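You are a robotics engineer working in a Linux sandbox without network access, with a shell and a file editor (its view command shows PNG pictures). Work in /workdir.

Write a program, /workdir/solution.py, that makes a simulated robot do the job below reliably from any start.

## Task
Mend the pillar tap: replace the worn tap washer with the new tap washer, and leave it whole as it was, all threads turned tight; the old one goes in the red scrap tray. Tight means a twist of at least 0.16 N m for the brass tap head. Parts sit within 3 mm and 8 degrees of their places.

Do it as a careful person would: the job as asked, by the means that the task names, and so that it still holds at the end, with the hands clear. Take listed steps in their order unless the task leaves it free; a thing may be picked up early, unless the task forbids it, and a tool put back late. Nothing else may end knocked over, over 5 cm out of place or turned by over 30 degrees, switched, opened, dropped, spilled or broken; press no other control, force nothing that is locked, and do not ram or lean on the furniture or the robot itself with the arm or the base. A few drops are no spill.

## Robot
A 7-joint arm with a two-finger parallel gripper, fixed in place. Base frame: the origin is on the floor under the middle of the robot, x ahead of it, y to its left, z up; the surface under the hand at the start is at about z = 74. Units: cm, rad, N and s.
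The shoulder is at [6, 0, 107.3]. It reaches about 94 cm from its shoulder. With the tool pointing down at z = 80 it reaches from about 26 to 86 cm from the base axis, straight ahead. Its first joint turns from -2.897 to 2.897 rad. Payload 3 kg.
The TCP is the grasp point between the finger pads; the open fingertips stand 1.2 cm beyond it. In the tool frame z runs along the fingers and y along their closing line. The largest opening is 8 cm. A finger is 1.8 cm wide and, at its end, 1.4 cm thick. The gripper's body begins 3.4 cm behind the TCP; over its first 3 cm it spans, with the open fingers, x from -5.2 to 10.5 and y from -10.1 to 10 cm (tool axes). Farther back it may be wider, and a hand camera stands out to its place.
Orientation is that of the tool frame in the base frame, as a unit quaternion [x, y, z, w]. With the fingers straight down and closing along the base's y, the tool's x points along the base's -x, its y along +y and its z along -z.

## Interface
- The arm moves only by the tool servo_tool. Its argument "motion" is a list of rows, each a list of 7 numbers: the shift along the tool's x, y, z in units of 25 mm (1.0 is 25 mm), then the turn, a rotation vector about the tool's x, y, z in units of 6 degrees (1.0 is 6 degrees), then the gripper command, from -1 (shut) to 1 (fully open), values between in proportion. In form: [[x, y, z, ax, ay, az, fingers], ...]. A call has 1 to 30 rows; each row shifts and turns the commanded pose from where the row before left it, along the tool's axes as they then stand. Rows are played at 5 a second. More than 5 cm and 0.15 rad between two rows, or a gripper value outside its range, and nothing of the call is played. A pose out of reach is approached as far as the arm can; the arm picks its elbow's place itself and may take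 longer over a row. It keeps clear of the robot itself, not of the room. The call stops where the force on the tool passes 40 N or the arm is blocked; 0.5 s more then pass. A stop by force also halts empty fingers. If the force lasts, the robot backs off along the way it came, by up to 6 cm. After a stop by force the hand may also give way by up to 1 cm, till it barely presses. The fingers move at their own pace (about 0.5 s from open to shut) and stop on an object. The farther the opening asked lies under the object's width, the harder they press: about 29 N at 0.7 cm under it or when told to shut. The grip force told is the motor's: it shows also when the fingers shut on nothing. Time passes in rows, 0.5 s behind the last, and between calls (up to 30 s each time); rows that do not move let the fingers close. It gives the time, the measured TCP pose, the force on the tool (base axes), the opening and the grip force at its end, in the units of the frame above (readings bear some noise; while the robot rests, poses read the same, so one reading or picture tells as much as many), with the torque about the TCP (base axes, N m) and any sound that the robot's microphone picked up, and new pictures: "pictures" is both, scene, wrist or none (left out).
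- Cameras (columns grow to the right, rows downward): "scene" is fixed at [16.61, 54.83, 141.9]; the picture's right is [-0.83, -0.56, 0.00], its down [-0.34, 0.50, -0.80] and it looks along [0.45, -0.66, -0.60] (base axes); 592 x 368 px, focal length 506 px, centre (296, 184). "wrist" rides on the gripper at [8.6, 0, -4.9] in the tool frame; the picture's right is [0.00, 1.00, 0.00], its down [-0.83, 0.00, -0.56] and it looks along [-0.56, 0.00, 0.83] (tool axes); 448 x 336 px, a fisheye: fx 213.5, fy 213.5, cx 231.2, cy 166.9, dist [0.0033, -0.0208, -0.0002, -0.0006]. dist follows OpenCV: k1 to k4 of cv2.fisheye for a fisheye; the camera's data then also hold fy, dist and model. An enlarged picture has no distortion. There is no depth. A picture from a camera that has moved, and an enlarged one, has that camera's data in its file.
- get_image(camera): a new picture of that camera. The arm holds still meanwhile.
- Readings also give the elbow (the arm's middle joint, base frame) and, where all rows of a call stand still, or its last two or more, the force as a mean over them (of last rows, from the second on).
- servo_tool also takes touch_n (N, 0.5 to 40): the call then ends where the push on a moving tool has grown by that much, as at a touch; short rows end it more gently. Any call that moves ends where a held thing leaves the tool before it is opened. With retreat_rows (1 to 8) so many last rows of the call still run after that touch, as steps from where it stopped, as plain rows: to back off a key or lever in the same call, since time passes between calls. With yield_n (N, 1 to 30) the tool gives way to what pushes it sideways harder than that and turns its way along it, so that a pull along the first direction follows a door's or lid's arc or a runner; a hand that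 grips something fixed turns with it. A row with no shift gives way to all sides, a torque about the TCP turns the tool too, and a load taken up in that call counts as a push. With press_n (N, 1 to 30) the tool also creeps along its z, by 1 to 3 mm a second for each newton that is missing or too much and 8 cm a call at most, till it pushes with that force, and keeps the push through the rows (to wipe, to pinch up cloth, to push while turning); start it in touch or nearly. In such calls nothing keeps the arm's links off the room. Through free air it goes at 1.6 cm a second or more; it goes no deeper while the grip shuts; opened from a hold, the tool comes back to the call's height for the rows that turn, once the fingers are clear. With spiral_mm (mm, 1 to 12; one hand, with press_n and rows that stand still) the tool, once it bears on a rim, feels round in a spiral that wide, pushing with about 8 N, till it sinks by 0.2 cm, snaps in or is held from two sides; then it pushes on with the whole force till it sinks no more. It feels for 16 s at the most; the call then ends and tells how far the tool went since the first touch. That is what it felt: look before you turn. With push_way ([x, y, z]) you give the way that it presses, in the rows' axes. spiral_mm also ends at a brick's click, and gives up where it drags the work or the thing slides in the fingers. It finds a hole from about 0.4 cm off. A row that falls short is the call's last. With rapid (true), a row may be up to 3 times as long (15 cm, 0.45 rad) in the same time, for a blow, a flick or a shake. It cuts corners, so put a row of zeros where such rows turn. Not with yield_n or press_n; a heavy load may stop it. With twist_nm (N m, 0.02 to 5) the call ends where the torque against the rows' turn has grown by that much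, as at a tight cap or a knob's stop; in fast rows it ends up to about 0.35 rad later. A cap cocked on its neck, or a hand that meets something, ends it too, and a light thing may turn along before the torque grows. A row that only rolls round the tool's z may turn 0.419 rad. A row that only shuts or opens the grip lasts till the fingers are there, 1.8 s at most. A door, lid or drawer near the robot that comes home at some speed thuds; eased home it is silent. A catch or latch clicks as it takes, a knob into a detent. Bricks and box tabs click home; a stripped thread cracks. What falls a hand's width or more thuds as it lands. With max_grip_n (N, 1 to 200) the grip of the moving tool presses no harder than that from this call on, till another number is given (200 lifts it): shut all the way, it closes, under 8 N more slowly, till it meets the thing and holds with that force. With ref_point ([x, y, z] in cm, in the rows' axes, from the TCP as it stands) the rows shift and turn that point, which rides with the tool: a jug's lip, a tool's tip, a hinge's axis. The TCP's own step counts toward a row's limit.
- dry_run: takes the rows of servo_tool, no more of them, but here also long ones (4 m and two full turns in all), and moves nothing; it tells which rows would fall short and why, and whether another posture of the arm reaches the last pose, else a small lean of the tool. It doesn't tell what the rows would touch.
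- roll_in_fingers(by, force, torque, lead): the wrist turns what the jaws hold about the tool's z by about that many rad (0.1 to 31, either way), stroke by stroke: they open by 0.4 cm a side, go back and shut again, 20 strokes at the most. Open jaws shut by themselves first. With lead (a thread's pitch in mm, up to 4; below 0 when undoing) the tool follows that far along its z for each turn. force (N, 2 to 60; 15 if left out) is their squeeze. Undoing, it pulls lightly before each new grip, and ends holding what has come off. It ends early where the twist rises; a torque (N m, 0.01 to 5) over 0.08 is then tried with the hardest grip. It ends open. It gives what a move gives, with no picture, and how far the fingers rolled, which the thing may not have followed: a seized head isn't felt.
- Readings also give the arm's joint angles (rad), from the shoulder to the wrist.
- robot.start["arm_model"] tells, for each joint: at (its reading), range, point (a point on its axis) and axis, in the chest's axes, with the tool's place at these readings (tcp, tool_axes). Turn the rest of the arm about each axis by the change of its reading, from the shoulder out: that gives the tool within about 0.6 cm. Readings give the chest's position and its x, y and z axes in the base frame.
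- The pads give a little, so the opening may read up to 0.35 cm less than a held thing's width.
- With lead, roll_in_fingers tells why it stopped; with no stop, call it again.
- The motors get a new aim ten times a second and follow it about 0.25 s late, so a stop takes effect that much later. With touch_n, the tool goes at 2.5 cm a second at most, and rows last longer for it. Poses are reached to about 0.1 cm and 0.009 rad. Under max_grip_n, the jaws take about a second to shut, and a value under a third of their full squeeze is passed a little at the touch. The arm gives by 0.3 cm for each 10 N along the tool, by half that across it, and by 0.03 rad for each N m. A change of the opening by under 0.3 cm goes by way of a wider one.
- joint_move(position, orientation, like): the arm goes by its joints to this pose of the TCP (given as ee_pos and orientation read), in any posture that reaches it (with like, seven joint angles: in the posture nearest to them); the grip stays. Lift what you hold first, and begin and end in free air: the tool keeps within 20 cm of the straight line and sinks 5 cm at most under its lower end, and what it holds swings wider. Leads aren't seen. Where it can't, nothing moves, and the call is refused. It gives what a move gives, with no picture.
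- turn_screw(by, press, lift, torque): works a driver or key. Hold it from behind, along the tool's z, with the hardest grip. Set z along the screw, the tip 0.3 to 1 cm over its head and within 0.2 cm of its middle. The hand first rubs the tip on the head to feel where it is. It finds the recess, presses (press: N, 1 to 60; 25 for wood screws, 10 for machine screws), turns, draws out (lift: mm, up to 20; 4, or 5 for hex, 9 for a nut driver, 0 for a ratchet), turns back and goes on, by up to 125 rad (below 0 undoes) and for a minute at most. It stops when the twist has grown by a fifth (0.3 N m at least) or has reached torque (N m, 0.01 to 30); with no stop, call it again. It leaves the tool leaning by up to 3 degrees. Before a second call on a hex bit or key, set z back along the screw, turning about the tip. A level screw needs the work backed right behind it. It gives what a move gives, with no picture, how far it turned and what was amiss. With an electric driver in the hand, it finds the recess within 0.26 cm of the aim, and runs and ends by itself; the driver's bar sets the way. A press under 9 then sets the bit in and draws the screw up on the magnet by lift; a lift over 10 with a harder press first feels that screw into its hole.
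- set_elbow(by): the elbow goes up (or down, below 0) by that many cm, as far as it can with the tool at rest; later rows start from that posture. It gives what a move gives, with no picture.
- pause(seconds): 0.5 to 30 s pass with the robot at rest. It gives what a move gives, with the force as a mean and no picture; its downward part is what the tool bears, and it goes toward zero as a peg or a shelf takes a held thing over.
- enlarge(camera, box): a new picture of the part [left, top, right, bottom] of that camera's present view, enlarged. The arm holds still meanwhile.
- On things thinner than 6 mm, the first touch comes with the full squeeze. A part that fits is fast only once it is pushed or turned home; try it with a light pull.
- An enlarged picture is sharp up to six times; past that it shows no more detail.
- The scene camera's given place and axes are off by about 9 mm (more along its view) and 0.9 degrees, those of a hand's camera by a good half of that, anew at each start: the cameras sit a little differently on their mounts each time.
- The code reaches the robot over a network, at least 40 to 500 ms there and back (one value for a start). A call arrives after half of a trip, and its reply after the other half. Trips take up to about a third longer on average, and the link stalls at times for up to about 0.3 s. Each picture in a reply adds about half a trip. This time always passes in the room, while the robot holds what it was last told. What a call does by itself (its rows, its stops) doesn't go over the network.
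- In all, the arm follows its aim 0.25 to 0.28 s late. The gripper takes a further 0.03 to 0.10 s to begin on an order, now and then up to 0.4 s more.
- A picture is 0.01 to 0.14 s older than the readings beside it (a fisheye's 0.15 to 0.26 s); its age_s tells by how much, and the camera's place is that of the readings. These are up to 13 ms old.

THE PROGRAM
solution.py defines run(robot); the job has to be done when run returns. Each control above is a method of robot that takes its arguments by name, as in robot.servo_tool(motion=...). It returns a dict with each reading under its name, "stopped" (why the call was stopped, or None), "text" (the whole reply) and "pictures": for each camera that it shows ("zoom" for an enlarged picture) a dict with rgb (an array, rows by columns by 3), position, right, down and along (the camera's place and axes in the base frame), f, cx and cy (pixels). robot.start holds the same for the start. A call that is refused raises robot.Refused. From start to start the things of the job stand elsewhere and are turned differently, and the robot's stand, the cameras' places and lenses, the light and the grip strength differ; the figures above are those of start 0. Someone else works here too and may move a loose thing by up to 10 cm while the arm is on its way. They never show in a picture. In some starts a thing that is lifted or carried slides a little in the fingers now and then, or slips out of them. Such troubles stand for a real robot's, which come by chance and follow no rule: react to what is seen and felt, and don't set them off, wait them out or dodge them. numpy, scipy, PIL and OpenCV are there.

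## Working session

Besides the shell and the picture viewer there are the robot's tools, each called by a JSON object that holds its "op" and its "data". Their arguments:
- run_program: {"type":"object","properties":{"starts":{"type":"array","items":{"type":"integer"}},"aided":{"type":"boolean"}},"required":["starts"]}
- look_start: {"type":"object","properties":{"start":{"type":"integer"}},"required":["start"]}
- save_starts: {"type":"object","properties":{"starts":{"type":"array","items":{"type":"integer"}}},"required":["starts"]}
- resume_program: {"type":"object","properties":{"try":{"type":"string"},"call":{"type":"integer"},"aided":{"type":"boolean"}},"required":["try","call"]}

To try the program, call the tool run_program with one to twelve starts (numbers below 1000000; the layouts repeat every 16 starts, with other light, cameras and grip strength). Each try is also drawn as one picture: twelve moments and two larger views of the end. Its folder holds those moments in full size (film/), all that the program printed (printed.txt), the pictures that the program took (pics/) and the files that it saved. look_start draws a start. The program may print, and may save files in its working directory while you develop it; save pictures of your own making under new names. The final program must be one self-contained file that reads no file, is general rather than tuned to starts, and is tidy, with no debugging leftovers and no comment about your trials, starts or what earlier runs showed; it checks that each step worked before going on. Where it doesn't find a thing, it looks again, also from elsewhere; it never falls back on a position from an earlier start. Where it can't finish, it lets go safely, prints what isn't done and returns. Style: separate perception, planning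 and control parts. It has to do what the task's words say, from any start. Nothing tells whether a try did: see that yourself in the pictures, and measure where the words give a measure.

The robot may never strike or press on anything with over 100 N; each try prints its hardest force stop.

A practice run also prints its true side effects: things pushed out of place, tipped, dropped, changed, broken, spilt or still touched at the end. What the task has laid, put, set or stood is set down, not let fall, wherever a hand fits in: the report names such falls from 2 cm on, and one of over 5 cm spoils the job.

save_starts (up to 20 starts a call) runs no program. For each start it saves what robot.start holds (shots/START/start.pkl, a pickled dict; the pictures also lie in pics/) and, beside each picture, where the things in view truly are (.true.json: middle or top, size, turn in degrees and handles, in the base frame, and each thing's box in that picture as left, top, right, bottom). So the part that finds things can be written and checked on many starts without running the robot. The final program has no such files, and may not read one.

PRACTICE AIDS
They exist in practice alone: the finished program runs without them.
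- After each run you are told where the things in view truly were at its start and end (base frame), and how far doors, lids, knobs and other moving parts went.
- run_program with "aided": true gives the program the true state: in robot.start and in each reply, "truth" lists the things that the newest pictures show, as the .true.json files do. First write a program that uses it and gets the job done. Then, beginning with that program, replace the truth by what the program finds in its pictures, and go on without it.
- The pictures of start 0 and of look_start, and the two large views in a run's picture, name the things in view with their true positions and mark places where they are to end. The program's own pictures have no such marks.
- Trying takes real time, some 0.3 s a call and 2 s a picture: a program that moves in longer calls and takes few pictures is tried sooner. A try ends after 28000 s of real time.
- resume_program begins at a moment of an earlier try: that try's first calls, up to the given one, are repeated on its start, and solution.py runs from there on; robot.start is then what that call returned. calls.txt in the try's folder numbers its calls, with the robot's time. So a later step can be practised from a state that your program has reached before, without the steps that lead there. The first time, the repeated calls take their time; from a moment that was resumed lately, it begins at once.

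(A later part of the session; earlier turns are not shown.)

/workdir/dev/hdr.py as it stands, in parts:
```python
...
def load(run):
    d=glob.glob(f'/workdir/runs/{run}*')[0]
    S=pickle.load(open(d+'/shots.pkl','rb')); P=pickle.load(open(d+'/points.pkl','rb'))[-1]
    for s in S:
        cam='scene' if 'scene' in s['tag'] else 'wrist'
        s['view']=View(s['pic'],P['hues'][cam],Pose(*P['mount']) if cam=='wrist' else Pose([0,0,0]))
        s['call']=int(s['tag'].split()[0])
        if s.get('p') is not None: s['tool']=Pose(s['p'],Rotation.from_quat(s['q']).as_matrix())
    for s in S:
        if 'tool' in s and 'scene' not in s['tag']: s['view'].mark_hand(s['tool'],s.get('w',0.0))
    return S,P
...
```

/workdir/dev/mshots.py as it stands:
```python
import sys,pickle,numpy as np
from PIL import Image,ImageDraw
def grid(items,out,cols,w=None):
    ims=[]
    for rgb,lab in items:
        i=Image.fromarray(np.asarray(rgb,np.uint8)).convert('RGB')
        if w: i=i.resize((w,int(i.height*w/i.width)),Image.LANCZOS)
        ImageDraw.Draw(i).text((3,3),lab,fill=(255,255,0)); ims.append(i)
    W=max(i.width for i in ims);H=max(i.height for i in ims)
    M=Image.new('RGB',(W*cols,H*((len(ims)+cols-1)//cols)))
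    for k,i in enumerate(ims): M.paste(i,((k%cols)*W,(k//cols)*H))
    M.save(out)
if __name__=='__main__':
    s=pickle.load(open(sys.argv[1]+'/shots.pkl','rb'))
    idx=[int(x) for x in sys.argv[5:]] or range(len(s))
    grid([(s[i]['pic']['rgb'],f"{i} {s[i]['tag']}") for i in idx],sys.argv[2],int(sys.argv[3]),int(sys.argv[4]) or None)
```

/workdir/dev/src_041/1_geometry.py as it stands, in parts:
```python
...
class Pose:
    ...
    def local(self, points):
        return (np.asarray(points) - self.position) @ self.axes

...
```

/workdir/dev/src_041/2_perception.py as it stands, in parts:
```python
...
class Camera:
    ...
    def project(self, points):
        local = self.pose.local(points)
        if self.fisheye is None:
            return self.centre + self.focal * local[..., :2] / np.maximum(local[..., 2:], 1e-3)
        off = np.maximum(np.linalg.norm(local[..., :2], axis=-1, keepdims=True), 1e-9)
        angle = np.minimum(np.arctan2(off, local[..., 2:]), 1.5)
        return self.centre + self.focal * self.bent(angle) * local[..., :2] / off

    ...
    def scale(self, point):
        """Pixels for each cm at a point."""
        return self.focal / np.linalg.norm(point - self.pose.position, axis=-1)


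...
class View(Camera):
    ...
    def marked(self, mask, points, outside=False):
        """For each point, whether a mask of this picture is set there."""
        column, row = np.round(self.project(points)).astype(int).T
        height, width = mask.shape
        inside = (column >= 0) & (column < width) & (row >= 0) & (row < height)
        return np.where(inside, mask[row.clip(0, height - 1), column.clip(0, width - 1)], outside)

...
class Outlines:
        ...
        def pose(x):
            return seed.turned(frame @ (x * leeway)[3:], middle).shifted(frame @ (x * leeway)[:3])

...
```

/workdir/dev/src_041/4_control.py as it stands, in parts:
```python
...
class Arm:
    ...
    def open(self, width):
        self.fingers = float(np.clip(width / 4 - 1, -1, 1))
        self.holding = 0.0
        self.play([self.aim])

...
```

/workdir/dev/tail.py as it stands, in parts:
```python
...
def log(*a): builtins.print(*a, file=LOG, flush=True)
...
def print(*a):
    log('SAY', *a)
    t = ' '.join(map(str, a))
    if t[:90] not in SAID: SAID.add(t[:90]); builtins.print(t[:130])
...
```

{"op": "run_program", "data": {"starts": [0,1,2,3,4,5,6,7,8,9,10,11], "aided": true}}

```text
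start 0: the program ran to its end; ended at 1082 s after 751 calls; force stops 0; side effects: spare tap handle was dropped, not set down; picture: runs/042_start0/film.png
truly, at the start (base frame, cm): new tap washer middle [49.8, 14.9, 75.7], turned 68.0 degrees; brass tap head middle [66.8, 9.0, 85.1], turned -90.0 degrees; cross handle middle [66.8, 9.0, 88.2], turned -90.0 degrees; scrap tray top [53.3, 2.9, 74.4], turned -118.0 degrees; red scrap tray middle [53.3, 2.9, 74.9], turned -118.0 degrees; red seal middle [56.8, -25.5, 74.6], turned -90.0 degrees; trap body middle [68.2, -24.5, 77.6], turned 0.0 degrees
truly, at the end (base frame, cm): new tap washer middle [49.8, 14.9, 75.7], turned 68.0 degrees; brass tap head middle [66.8, 9.0, 85.1], turned -89.0 degrees; cross handle middle [73.6, 15.0, 74.9], turned -34.0 degrees; scrap tray top [52.0, 0.7, 74.4], turned -117.0 degrees; tap leaflet middle [88.6, 1.8, 87.3], turned -79.0 degrees; red scrap tray middle [52.0, 0.7, 74.9], turned -117.0 degrees
While trying to on: the fingers met something on their way to the handle
While trying to on: the hand doesn't fit round the handle
loops 5 False

start 1: the program ran to its end; ended at 985 s after 703 calls; force stops 0; side effects: spare tap handle was dropped, not set down; picture: runs/042_start1/film.png
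truly, at the start (base frame, cm): new tap washer middle [62.8, 23.5, 75.7], turned -51.0 degrees; brass tap head middle [66.8, 14.0, 85.1], turned -90.0 degrees; cross handle middle [66.8, 14.0, 88.2], turned -90.0 degrees; scrap tray top [61.9, -5.3, 74.4], turned -117.0 degrees
truly, at the end (base frame, cm): new tap washer middle [62.8, 23.5, 75.7], turned -51.0 degrees; brass tap head middle [66.8, 14.0, 85.1], turned -90.0 degrees; cross handle middle [66.8, 14.0, 88.2], turned -89.0 degrees; scrap tray top [61.9, -5.3, 74.4], turned -117.0 degrees; tap leaflet middle [86.8, 4.2, 87.3], turned -86.0 degrees; red scrap tray middle [61.9, -5.3, 74.9], turned -117.0 degrees; trap body middle [68.2, -19.5, 77.6], turned 0.0 degrees
While trying to on: the part slipped out of the fingers
loops 7 True

start 2: the program ran to its end; ended at 1931 s after 1469 calls; force stops 0; side effects: spare tap handle was dropped, not set down; picture: runs/042_start2/film.png
truly, at the start (base frame, cm): new tap washer middle [33.6, 54.4, 75.7], turned -133.0 degrees; brass tap head middle [51.5, 50.1, 85.1], turned -45.0 degrees; cross handle middle [51.5, 50.1, 88.2], turned -45.0 degrees; scrap tray top [57.6, 33.7, 74.4], turned -53.0 degrees
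truly, at the end (base frame, cm): new tap washer middle [33.6, 54.4, 75.7], turned -133.0 degrees; brass tap head middle [51.5, 50.1, 85.1], turned -44.0 degrees; cross handle middle [51.5, 50.1, 88.2], turned -135.0 degrees; scrap tray top [58.4, 34.1, 74.4], turned -57.0 degrees; tap leaflet middle [62.7, 72.2, 87.3], turned -48.0 degrees; red scrap tray middle [58.4, 34.1, 74.9], turned -57.0 degrees
loops 7 True

start 3: the program ran to its end; ended at 958 s after 703 calls; force stops 0; side effects: none; picture: runs/042_start3/film.png
truly, at the start (base frame, cm): new tap washer middle [45.3, 54.3, 75.7], turned 79.0 degrees; brass tap head middle [58.5, 57.1, 85.1], turned -45.0 degrees; cross handle middle [58.5, 57.1, 88.2], turned -45.0 degrees; scrap tray top [53.7, 37.7, 74.4], turned -59.0 degrees; red scrap tray middle [53.7, 37.7, 74.9], turned -59.0 degrees
truly, at the end (base frame, cm): new tap washer middle [45.3, 54.3, 75.7], turned 79.0 degrees; brass tap head middle [58.5, 57.1, 85.1], turned -45.0 degrees; cross handle middle [57.1, 33.2, 75.6], turned 133.0 degrees; scrap tray top [54.5, 34.3, 74.4], turned -71.0 degrees; red scrap tray middle [54.5, 34.3, 74.9], turned -71.0 degrees; red seal middle [75.9, 25.7, 74.6], turned -45.0 degrees; trap body middle [83.3, 34.5, 77.6], turned 45.0 degrees; black sealing ring middle [83.3, 19.7, 75.2], turned -45.0 degrees; seal rest middle [83.3, 19.7, 74.5], turned -45.0 degrees; trap bottom middle [90.4, 26.7, 76.6], turned -45.0 degrees
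While trying to on: the fingers met something on their way to the handle
loops 3 False

start 4: the program ran to its end; ended at 1268 s after 877 calls; force stops 0; side effects: spare tap handle was dropped, not set down; picture: runs/042_start4/film.png
truly, at the start (base frame, cm): new tap washer middle [45.9, 43.9, 75.7], turned -61.0 degrees; brass tap head middle [47.9, 53.6, 85.1], turned -45.0 degrees; cross handle middle [47.9, 53.6, 88.2], turned -45.0 degrees; scrap tray top [61.6, 43.3, 74.4], turned -49.0 degrees; red seal middle [65.3, 22.1, 74.6], turned -45.0 degrees; trap body middle [72.6, 30.9, 77.6], turned 45.0 degrees; red scrap tray middle [61.6, 43.3, 74.9], turned -49.0 degrees; black sealing ring middle [72.7, 16.1, 75.2], turned -45.0 degrees; seal rest middle [72.7, 16.1, 74.5], turned -45.0 degrees
truly, at the end (base frame, cm): new tap washer middle [49.6, 36.4, 74.8], turned -103.0 degrees; brass tap head middle [47.9, 53.6, 85.1], turned -45.0 degrees; cross handle middle [47.9, 53.6, 88.2], turned 45.0 degrees; scrap tray top [61.6, 43.3, 74.4], turned -49.0 degrees; tap leaflet middle [57.9, 74.1, 87.3], turned -40.0 degrees; red scrap tray middle [61.6, 43.3, 74.9], turned -49.0 degrees; trap body middle [72.6, 30.9, 77.6], turned 45.0 degrees
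While trying to on: the part slipped out of the fingers
loops 7 True

start 5: the program ran to its end; ended at 1328 s after 810 calls; force stops 0; side effects: spare tap handle was dropped, not set down; picture: runs/042_start5/film.png
truly, at the start (base frame, cm): new tap washer middle [77.5, 23.4, 75.7], turned -39.0 degrees; brass tap head middle [66.8, 34.0, 85.1], turned -90.0 degrees; cross handle middle [66.8, 34.0, 88.2], turned -90.0 degrees; scrap tray top [47.5, 28.6, 74.4], turned 103.0 degrees
truly, at the end (base frame, cm): new tap washer middle [77.5, 23.4, 75.7], turned -39.0 degrees; brass tap head middle [66.8, 34.0, 85.1], turned -90.0 degrees; cross handle middle [57.6, -17.6, 75.4], turned -180.0 degrees; scrap tray top [47.5, 28.6, 74.4], turned 103.0 degrees; tap leaflet middle [92.6, 34.7, 87.3], turned -90.0 degrees; trap body middle [68.2, 0.5, 77.6], turned 0.0 degrees; red scrap tray middle [47.5, 28.6, 74.9], turned 103.0 degrees
While trying to on: the handle isn't in sight
loops 2 False

start 6: the program ran to its end; ended at 1233 s after 867 calls; force stops 0; side effects: spare tap handle was dropped, not set down; picture: runs/042_start6/film.png
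truly, at the start (base frame, cm): new tap washer middle [38.4, 61.8, 75.7], turned -128.0 degrees; brass tap head middle [47.9, 67.7, 85.1], turned -45.0 degrees; cross handle middle [47.9, 67.7, 88.2], turned -45.0 degrees; scrap tray top [44.2, 47.5, 74.4], turned -23.0 degrees; red scrap tray middle [44.2, 47.5, 74.9], turned -23.0 degrees; red seal middle [65.3, 36.3, 74.6], turned -45.0 degrees; trap body middle [72.6, 45.1, 77.6], turned 45.0 degrees; black sealing ring middle [72.7, 30.3, 75.2], turned -45.0 degrees; seal rest middle [72.7, 30.3, 74.5], turned -45.0 degrees
truly, at the end (base frame, cm): new tap washer middle [33.0, 60.3, 74.8], turned 79.0 degrees; brass tap head middle [47.9, 67.7, 85.1], turned -44.0 degrees; cross handle middle [47.9, 67.7, 88.2], turned -136.0 degrees; scrap tray top [44.4, 47.0, 74.4], turned -23.0 degrees; tap leaflet middle [70.9, 78.3, 87.3], turned -39.0 degrees; red scrap tray middle [44.4, 47.0, 74.9], turned -23.0 degrees; trap body middle [72.6, 45.1, 77.6], turned 45.0 degrees
loops 7 True

start 7: the program ran to its end; ended at 1567 s after 990 calls; force stops 0; side effects: spare tap handle was dropped, not set down; picture: runs/042_start7/film.png
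truly, at the start (base frame, cm): new tap washer middle [53.0, 17.7, 75.7], turned -16.0 degrees; brass tap head middle [66.8, 9.0, 85.1], turned -90.0 degrees; cross handle middle [66.8, 9.0, 88.2], turned -90.0 degrees; scrap tray top [49.8, 1.2, 74.4], turned -117.0 degrees; red scrap tray middle [49.8, 1.2, 74.9], turned -117.0 degrees
truly, at the end (base frame, cm): new tap washer middle [46.2, 17.0, 74.8], turned 13.0 degrees; brass tap head middle [66.8, 9.0, 85.1], turned -87.0 degrees; cross handle middle [66.8, 9.0, 88.2], turned 179.0 degrees; scrap tray top [49.8, 1.2, 74.4], turned -117.0 degrees; tap leaflet middle [85.3, 12.4, 87.3], turned -86.0 degrees; red scrap tray middle [49.8, 1.2, 74.9], turned -117.0 degrees
While trying to on: the fingers met something on their way to the handle
While trying to on: the handle has moved
loops 7 True

start 8: the program ran to its end; ended at 2226 s after 1446 calls; force stops 0; side effects: spare tap handle was dropped, not set down; picture: runs/042_start8/film.png
truly, at the start (base frame, cm): new tap washer middle [41.3, 54.6, 75.7], turned 171.0 degrees; brass tap head middle [51.5, 50.1, 85.1], turned -45.0 degrees; cross handle middle [51.5, 50.1, 88.2], turned -45.0 degrees; scrap tray top [49.2, 35.3, 74.4], turned -40.0 degrees; red scrap tray middle [49.2, 35.3, 74.9], turned -40.0 degrees; red seal middle [68.8, 18.6, 74.6], turned -45.0 degrees
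truly, at the end (base frame, cm): new tap washer middle [41.3, 54.6, 75.7], turned 171.0 degrees; brass tap head middle [51.5, 50.1, 85.1], turned -45.0 degrees; cross handle middle [49.5, 32.3, 75.9], turned 62.0 degrees; scrap tray top [49.4, 34.9, 74.4], turned -40.0 degrees; tap leaflet middle [64.1, 60.4, 87.3], turned -50.0 degrees; red scrap tray middle [49.4, 34.9, 74.9], turned -40.0 degrees; trap body middle [76.2, 27.4, 77.6], turned 45.0 degrees; red seal middle [68.8, 18.6, 74.6], turned -45.0 degrees
While trying to on: the part slipped out of the fingers
While trying to on: the handle isn't in sight
loops 7 False

start 9: the program ran to its end; ended at 2701 s after 1533 calls; force stops 0; side effects: spare tap handle was dropped, not set down; picture: runs/042_start9/film.png
truly, at the start (base frame, cm): new tap washer middle [27.9, 49.4, 75.7], turned 52.0 degrees; brass tap head middle [47.9, 53.6, 85.1], turned -45.0 degrees; cross handle middle [47.9, 53.6, 88.2], turned -45.0 degrees; scrap tray top [47.5, 36.7, 74.4], turned -63.0 degrees; red scrap tray middle [47.5, 36.7, 74.9], turned -63.0 degrees; red seal middle [65.3, 22.1, 74.6], turned -45.0 degrees; trap body middle [72.6, 30.9, 77.6], turned 45.0 degrees
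truly, at the end (base frame, cm): new tap washer middle [27.6, 49.1, 75.7], turned 52.0 degrees; brass tap head middle [47.9, 53.6, 85.1], turned -44.0 degrees; cross handle middle [47.5, 53.8, 88.6], turned 51.0 degrees; scrap tray top [47.5, 36.7, 74.4], turned -63.0 degrees; red seal middle [65.3, 22.1, 74.6], turned -45.0 degrees; trap body middle [72.6, 30.9, 77.6], turned 45.0 degrees; red scrap tray middle [47.5, 36.7, 74.9], turned -63.0 degrees; black sealing ring middle [72.7, 16.1, 75.2], turned -45.0 degrees; seal rest middle [72.7, 16.1, 74.5], turned -45.0 degrees; trap bottom middle [79.8, 23.2, 76.6], turned -45.0 degrees
While trying to off: the part slipped out of the fingers
While trying to on: the part slipped out of the fingers
While trying to on: the handle has moved
While trying to on: the handle isn't in sight
loops 4 False

start 10: the program ran to its end; ended at 1413 s after 825 calls; force stops 0; side effects: spare tap handle was dropped, not set down; picture: runs/042_start10/film.png
truly, at the start (base frame, cm): new tap washer middle [34.7, 62.3, 75.7], turned -127.0 degrees; brass tap head middle [51.5, 57.1, 85.1], turned -45.0 degrees; cross handle middle [51.5, 57.1, 88.2], turned -45.0 degrees; scrap tray top [54.0, 39.6, 74.4], turned -64.0 degrees
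truly, at the end (base frame, cm): new tap washer middle [34.7, 62.3, 75.7], turned -127.0 degrees; brass tap head middle [51.5, 57.1, 85.1], turned -45.0 degrees; cross handle middle [51.5, 57.1, 88.2], turned -45.0 degrees; scrap tray top [54.0, 39.6, 74.4], turned -64.0 degrees; tap leaflet middle [64.6, 73.1, 87.3], turned -51.0 degrees; red scrap tray middle [54.0, 39.6, 74.9], turned -64.0 degrees
While trying to on: the handle has moved
loops 7 True

start 11: the program ran to its end; ended at 1189 s after 692 calls; force stops 0; side effects: none; picture: runs/042_start11/film.png
truly, at the start (base frame, cm): new tap washer middle [25.8, 68.1, 75.7], turned 27.0 degrees; brass tap head middle [47.9, 60.7, 85.1], turned -45.0 degrees; cross handle middle [47.9, 60.7, 88.2], turned -45.0 degrees; scrap tray top [54.4, 40.1, 74.4], turned -54.0 degrees
truly, at the end (base frame, cm): new tap washer middle [25.8, 68.1, 75.7], turned 27.0 degrees; brass tap head middle [47.9, 60.7, 85.1], turned -44.0 degrees; cross handle middle [59.8, 59.4, 75.2], turned 6.0 degrees; scrap tray top [54.4, 40.1, 74.4], turned -54.0 degrees; tap leaflet middle [56.5, 81.2, 87.3], turned -51.0 degrees; red scrap tray middle [54.4, 40.1, 74.9], turned -54.0 degrees; trap body middle [72.6, 38.0, 77.6], turned 45.0 degrees; red seal middle [65.3, 29.2, 74.6], turned -45.0 degrees
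While trying to off: the part slipped out of the fingers
While trying to off: the hand doesn't fit round the handle
loops 4 True
```

```bash
cd /workdir && for s in 0 3 5 8 9 11; do echo "== $s"; grep -v '^  ' runs/042_start$s/log.txt | grep -v '^CAL\|^STEP' | awk '/^DROP/{buf=""} {buf=buf"\n"$0} END{print buf}' | cut -c1-170 | head -24; done
```

```text
== 0

DROP handle share 0.0 call 580
ESTs handle at call 591 [73.55 15.11 75.76] err=[-0.01  0.07 -0.09] tilt=176.1/180 dyaw=0.1 match=0.76 3.1s
SAY While trying to on: the hand doesn't fit round the handle
ESTt handle at call 599 None  match=0.73 0.2s
ESTs handle at call 599 [73.53 15.06 75.8 ] err=[-0.06  0.05 -0.05] tilt=179.5/180 dyaw=-0.3 match=0.73 3.3s
SAY While trying to on: the hand doesn't fit round the handle
ESTt handle at call 606 None  match=0.73 0.4s
ESTs handle at call 606 [73.52 15.07 75.8 ] err=[-0.06  0.06 -0.04] tilt=178.7/180 dyaw=-0.2 match=0.74 3.9s
SAY While trying to on: the hand doesn't fit round the handle
ESTt handle at call 612 None  match=0.74 0.4s
ESTs handle at call 612 [73.52 15.08 75.78] err=[-0.06  0.06 -0.07] tilt=178.6/180 dyaw=-0.1 match=0.74 3.6s
SAY While trying to on: the hand doesn't fit round the handle
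ESTt handle at call 618 None  match=0.74 0.3s
ESTs handle at call 618 [73.53 15.08 75.76] err=[-0.05  0.06 -0.09] tilt=178.4/180 dyaw=-0.1 match=0.74 3.8s
SAY While trying to on: the hand doesn't fit round the handle
ESTt handle at call 624 None  match=0.74 0.3s
ESTs handle at call 624 [73.55 15.07 75.77] err=[-0.04  0.07 -0.08] tilt=179.5/180 dyaw=-0.1 match=0.74 3.6s
SAY While trying to on: the hand doesn't fit round the handle
ESTt handle at call 631 None  match=0.74 0.2s
ESTs handle at call 631 [73.55 15.09 75.75] err=[-0.03  0.07 -0.1 ] tilt=178.7/180 dyaw=-0.4 match=0.74 2.7s
SAY While trying to on: the hand doesn't fit round the handle
ESTt handle at call 637 None  match=0.74 0.3s
ESTs handle at call 637 [73.56 15.07 75.8 ] err=[-0.04  0.07 -0.05] tilt=179.8/180 dyaw=-0.2 match=0.74 3.4s
== 3

DROP handle share 0.0 call 226
ESTs handle at call 236 [56.21 32.74 74.65] err=[ 0.01  0.01 -0.05] tilt=18.8/16 dyaw=1.5 match=0.95 4.0s
PINCH handle at [ 1.98 -1.98  1.1 ] angles [41.55  0.    0.  ] then [ 0.05 15.  ]
SAY While trying to on: the fingers met something on their way to the handle
ESTt handle at call 254 [56.29 32.72 74.67] err=[-0.01  0.   -0.03] tilt=18.0/16 dyaw=1.8 match=0.95 0.4s
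PINCH handle at [ 1.48 -1.48  1.1 ] angles [42.09  0.    0.  ] then [ 0.04 15.  ]
SAY While trying to on: the fingers met something on their way to the handle
ESTt handle at call 272 [56.35 32.8  74.67] err=[-0.05 -0.02 -0.02] tilt=18.1/16 dyaw=1.9 match=0.95 0.4s
PINCH handle at [ 1.73 -1.73  1.1 ] angles [ 42.26 -15.     0.  ] then [0.02 2.5 ]
SAY While trying to on: the fingers met something on their way to the handle
ESTt handle at call 292 [56.38 32.83 74.65] err=[-0.02  0.02 -0.05] tilt=17.9/16 dyaw=1.8 match=0.95 0.4s
PINCH handle at [ 1.98 -1.98  1.1 ] angles [ 42.15 -15.    -0.  ] then [0.02 2.5 ]
SAY While trying to on: the fingers met something on their way to the handle
ESTt handle at call 312 [56.51 32.9  74.66] err=[ 0.01 -0.02 -0.03] tilt=18.0/16 dyaw=1.8 match=0.95 0.3s
PINCH handle at [ 1.98 -1.98  1.1 ] angles [42.19  0.    0.  ] then [ 0.04 15.  ]
SAY While trying to on: the fingers met something on their way to the handle
ESTt handle at call 332 [56.52 32.92 74.68] err=[-0.08  0.01 -0.02] tilt=18.0/16 dyaw=1.9 match=0.95 0.3s
PINCH handle at [-1.47 -1.5   1.16] angles [132.69   0.     0.  ] then [0.22 2.5 ]
SAY While trying to on: the fingers met something on their way to the handle
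ESTt handle at call 351 [56.64 32.98 74.65] err=[-0.06  0.06 -0.04] tilt=18.3/16 dyaw=2.1 match=0.95 0.3s
PINCH handle at [-1.47 -1.5   1.16] angles [-47.12   0.     0.  ] then [ 0.23 -2.5 ]
SAY While trying to on: the fingers met something on their way to the handle
ESTt handle at call 368 [56.67 33.02 74.69] err=[-0.03  0.   -0.  ] tilt=18.1/16 dyaw=2.0 match=0.95 0.3s
== 5

DROP handle share 0.5 call 184
ESTs handle at call 196 None  match=0.00 0.5s
ESTs handle at call 205 None  match=0.07 2.6s
ESTs handle at call 212 None  match=0.66 3.4s
ESTs handle at call 218 None  match=0.68 3.7s
ESTs handle at call 229 None  match=0.50 3.3s
ESTs handle at call 246 None  match=0.53 4.4s
ESTs handle at call 257 None  match=0.52 4.1s
ESTs handle at call 264 None  match=0.52 5.3s
ESTs handle at call 275 None  match=0.54 5.1s
ESTs handle at call 285 None  match=0.32 4.5s
ESTs handle at call 297 None  match=0.45 4.3s
ESTs handle at call 305 None  match=0.00 0.5s
ESTs handle at call 315 None  match=0.54 4.5s
ESTs handle at call 326 None  match=0.07 4.1s
ESTs handle at call 346 None  match=0.53 3.3s
ESTs handle at call 361 None  match=0.00 1.9s
ESTs handle at call 369 None  match=0.05 3.0s
ESTs handle at call 377 None  match=0.00 0.4s
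SAY While trying to on: the handle isn't in sight
ESTs handle at call 389 None  match=0.00 0.4s
ESTs handle at call 398 None  match=0.04 4.2s
ESTs handle at call 406 None  match=0.65 4.0s
== 8

DROP handle share 0.2 call 767
ESTs handle at call 779 None  match=0.64 4.0s
ESTs handle at call 787 None  match=0.43 3.9s
ESTs handle at call 802 None  match=0.13 3.1s
ESTs handle at call 810 None  match=0.30 3.6s
ESTs handle at call 820 None  match=0.43 3.0s
ESTs handle at call 829 None  match=0.26 3.8s
ESTs handle at call 838 None  match=0.18 3.7s
ESTs handle at call 852 None  match=0.00 3.6s
ESTs handle at call 866 None  match=0.49 3.0s
ESTs handle at call 875 None  match=0.36 2.2s
ESTs handle at call 889 None  match=0.53 3.8s
ESTs handle at call 896 None  match=0.37 5.3s
ESTs handle at call 908 None  match=0.45 3.9s
ESTs handle at call 919 None  match=0.00 0.4s
ESTs handle at call 930 None  match=0.45 4.0s
ESTs handle at call 938 None  match=0.40 3.4s
ESTs handle at call 954 None  match=0.12 2.9s
ESTs handle at call 971 None  match=0.50 4.2s
ESTs handle at call 983 None  match=0.00 0.4s
ESTs handle at call 991 None  match=0.25 3.5s
ESTs handle at call 998 None  match=0.45 2.6s
SAY While trying to on: the handle isn't in sight
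== 9

DROP handle share 0.0 call 415
ESTs handle at call 427 None  match=0.00 4.1s
ESTs handle at call 433 None  match=0.53 3.5s
ESTs handle at call 442 None  match=0.20 4.0s
ESTs handle at call 454 None  match=0.20 4.1s
ESTs handle at call 463 None  match=0.46 3.0s
ESTs handle at call 474 None  match=0.05 2.8s
ESTs handle at call 482 None  match=0.04 3.2s
ESTs handle at call 492 None  match=0.06 3.8s
ESTs handle at call 500 None  match=0.50 4.0s
ESTs handle at call 511 None  match=0.05 2.7s
ESTs handle at call 518 None  match=0.66 6.1s
ESTs handle at call 529 None  match=0.04 3.1s
ESTs handle at call 545 None  match=0.50 3.0s
ESTs handle at call 564 None  match=0.37 3.3s
ESTs handle at call 587 None  match=0.07 3.8s
ESTs handle at call 600 None  match=0.07 4.8s
ESTs handle at call 613 None  match=0.45 3.7s
ESTs handle at call 640 None  match=0.47 2.9s
ESTs handle at call 671 None  match=0.48 3.9s
ESTs handle at call 691 None  match=0.00 0.5s
ESTs handle at call 701 None  match=0.00 0.4s
ESTs handle at call 718 None  match=0.00 0.5s
== 11

DROP handle share 0.5 call 433
ESTc handle at call 443 [41.64 53.01 74.  ] err=[-0.06  0.01 -0.05] tilt=0.0/0 dyaw=-1.0 match=1.00 0.1s
GRIP handle at call 464 shift=[0. 0. 0.] swing=[0. 0. 0.] new err=[ 0.02 -0.04 -0.02] tilt=0.2/0 dyaw=0.3 old err=[ 0.02 -0.04 -0.02] tilt=0.2/0 dyaw=0.3 match=0.53 0.5s
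ESTc handle at call 480 [47.89 60.73 87.22] err=[-0.01  0.03 -0.03] tilt=0.0/0 dyaw=0.0 match=1.00 0.1s
RESULT True 47
ESTc handle at call 487 [47.91 60.72 87.22] err=[ 0.01  0.02 -0.03] tilt=0.0/0 dyaw=0.0 match=1.00 0.1s
SAY While trying to off: the part slipped out of the fingers
ESTs handle at call 515 None  match=0.47 3.3s
ESTs handle at call 522 None  match=0.41 4.7s
ESTs handle at call 533 None  match=0.47 3.9s
ESTs handle at call 544 [60.07 59.79 74.37] err=[-0.06  0.17  0.03] tilt=24.7/21 dyaw=0.8 match=0.91 4.0s
SAY While trying to off: the hand doesn't fit round the handle
ESTt handle at call 552 [60.12 59.71 74.34] err=[-0.03  0.14  0.  ] tilt=24.7/21 dyaw=-1.0 match=0.95 0.3s
SAY While trying to off: the hand doesn't fit round the handle
ESTt handle at call 559 [60.12 59.71 74.35] err=[-0.04  0.14  0.02] tilt=24.6/21 dyaw=-1.1 match=0.94 0.3s
SAY While trying to off: the hand doesn't fit round the handle
ESTt handle at call 565 [60.13 59.71 74.38] err=[-0.03  0.14  0.05] tilt=24.9/21 dyaw=-1.0 match=0.95 0.4s
SAY While trying to off: the hand doesn't fit round the handle
ESTt handle at call 571 [60.12 59.72 74.39] err=[-0.04  0.15  0.05] tilt=25.0/21 dyaw=-1.1 match=0.95 0.4s
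SAY While trying to off: the hand doesn't fit round the handle
ESTt handle at call 577 [60.11 59.72 74.39] err=[-0.05  0.14  0.05] tilt=24.8/21 dyaw=-1.1 match=0.95 0.3s
SAY While trying to off: the hand doesn't fit round the handle
ESTt handle at call 583 [60.13 59.72 74.38] err=[-0.04  0.14  0.04] tilt=25.1/21 dyaw=-1.1 match=0.95 0.2s
```

```bash
cd /workdir && cat > tmp/d1.py <<'E'
exec(open('dev/hdr.py').read())
import re
items=[]
for st in (0,3,5,8,9,11):
    S,P=load(f'042_start{st}/')
    L=open(f'runs/042_start{st}/log.txt').read()
    c=int(re.findall(r'DROP.*call (\d+)',L)[-1])
    K=S[-1]['K']['cross handle']; print(st,K)
    ctr=np.array(K['centre'])
    good=[s for s in S if s['call']>c and 'scene' not in s['tag'] and s['view'].marked(np.ones_like(s['view'].lit),ctr[None])[0] and s['view'].pose.local(ctr)[2]>0]
    good=sorted(good,key=lambda s:-s['view'].scale(ctr))
    z=[s for s in good if s['view'].fisheye is None][-3:][:2]; f=[s for s in good if s['view'].fisheye is not None][:4-len(z)]
    for s in z+f:
        rgb=np.array(s['pic']['rgb'],np.uint8).copy(); px=s['view'].project(ctr).round().astype(int)
        if s['view'].fisheye is not None: cv2.circle(rgb,tuple(px.tolist()),22,(255,255,0),1)
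        items.append((rgb,f"{st}: {s['tag']}"))
grid(items,'tmp/a.png',4,480)
E
python tmp/d1.py
```

```text
Traceback (most recent call last):
  File "/workdir/tmp/d1.py", line 5, in <module>
    S,P=load(f'042_start{st}/')
        ~~~~^^^^^^^^^^^^^^^^^^^
  File "<string>", line 9, in load
NotADirectoryError: [Errno 20] Not a directory: '/workdir/runs/042_start0/log.txt/shots.pkl'
```

View /workdir/tmp/a.png

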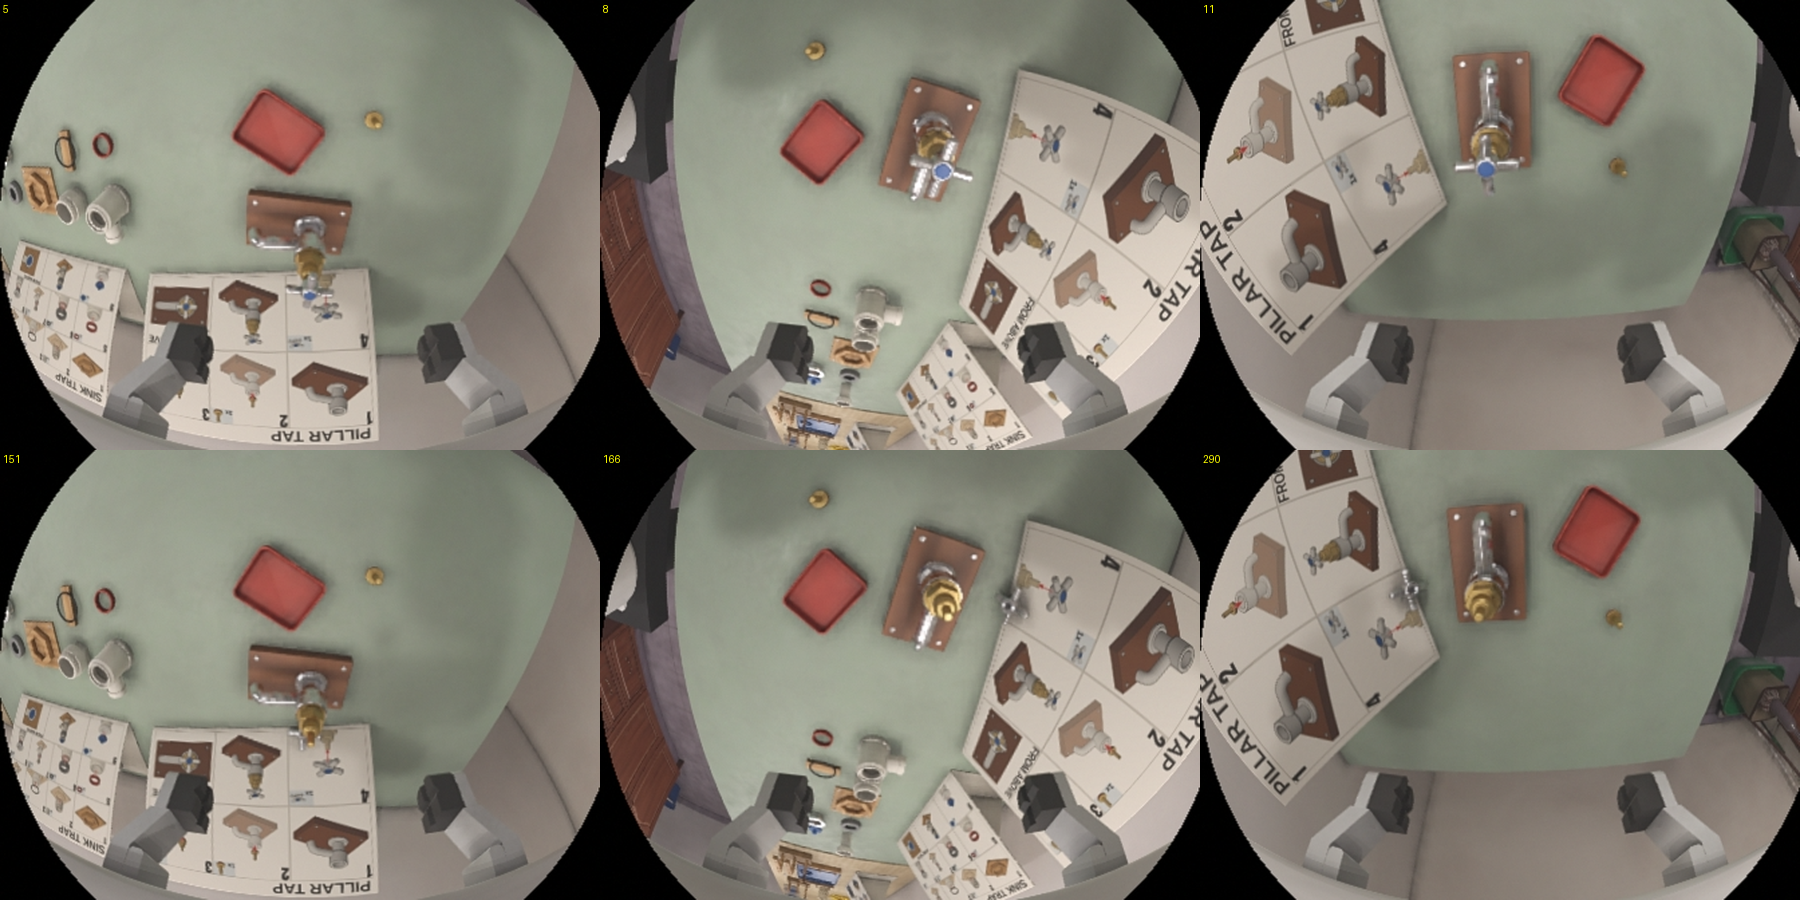

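```bash
cd /workdir && sed -i "s#    d=glob.glob(f'/workdir/runs/{run}\*')\[0\]\$#    d=sorted(glob.glob(f'/workdir/runs/{run}*'),key=len)[0]#" dev/hdr.py && sed -i "s#load(f'042_start{st}/')#load(f'042_start{st}')#" tmp/d1.py && python tmp/d1.py
```

```text
0 {'name': 'cross handle', 'centre': [73.6, 15.0, 74.9], 'size': [5.6, 5.6, 1.9], 'yaw': -34.0, 'tilt': 180, 'foot_top_z': [74.0, 75.9]}
3 {'name': 'cross handle', 'centre': [57.1, 33.2, 75.6], 'size': [5.6, 5.6, 1.9], 'yaw': 133.0, 'tilt': 16, 'foot_top_z': [73.7, 77.4]}
5 {'name': 'cross handle', 'centre': [57.6, -17.6, 75.4], 'size': [5.6, 5.6, 1.9], 'yaw': -180.0, 'tilt': 163, 'foot_top_z': [73.3, 77.5]}
8 {'name': 'cross handle', 'centre': [49.5, 32.3, 75.9], 'size': [5.6, 5.6, 1.9], 'yaw': 62.0, 'tilt': 156, 'foot_top_z': [73.5, 78.4]}
9 {'name': 'cross handle', 'centre': [47.5, 53.8, 88.6], 'size': [5.6, 5.6, 1.9], 'yaw': 51.0, 'tilt': 33, 'foot_top_z': [85.9, 91.3]}
11 {'name': 'cross handle', 'centre': [59.8, 59.4, 75.2], 'size': [5.6, 5.6, 1.9], 'yaw': 6.0, 'tilt': 21, 'foot_top_z': [73.1, 77.3]}
```

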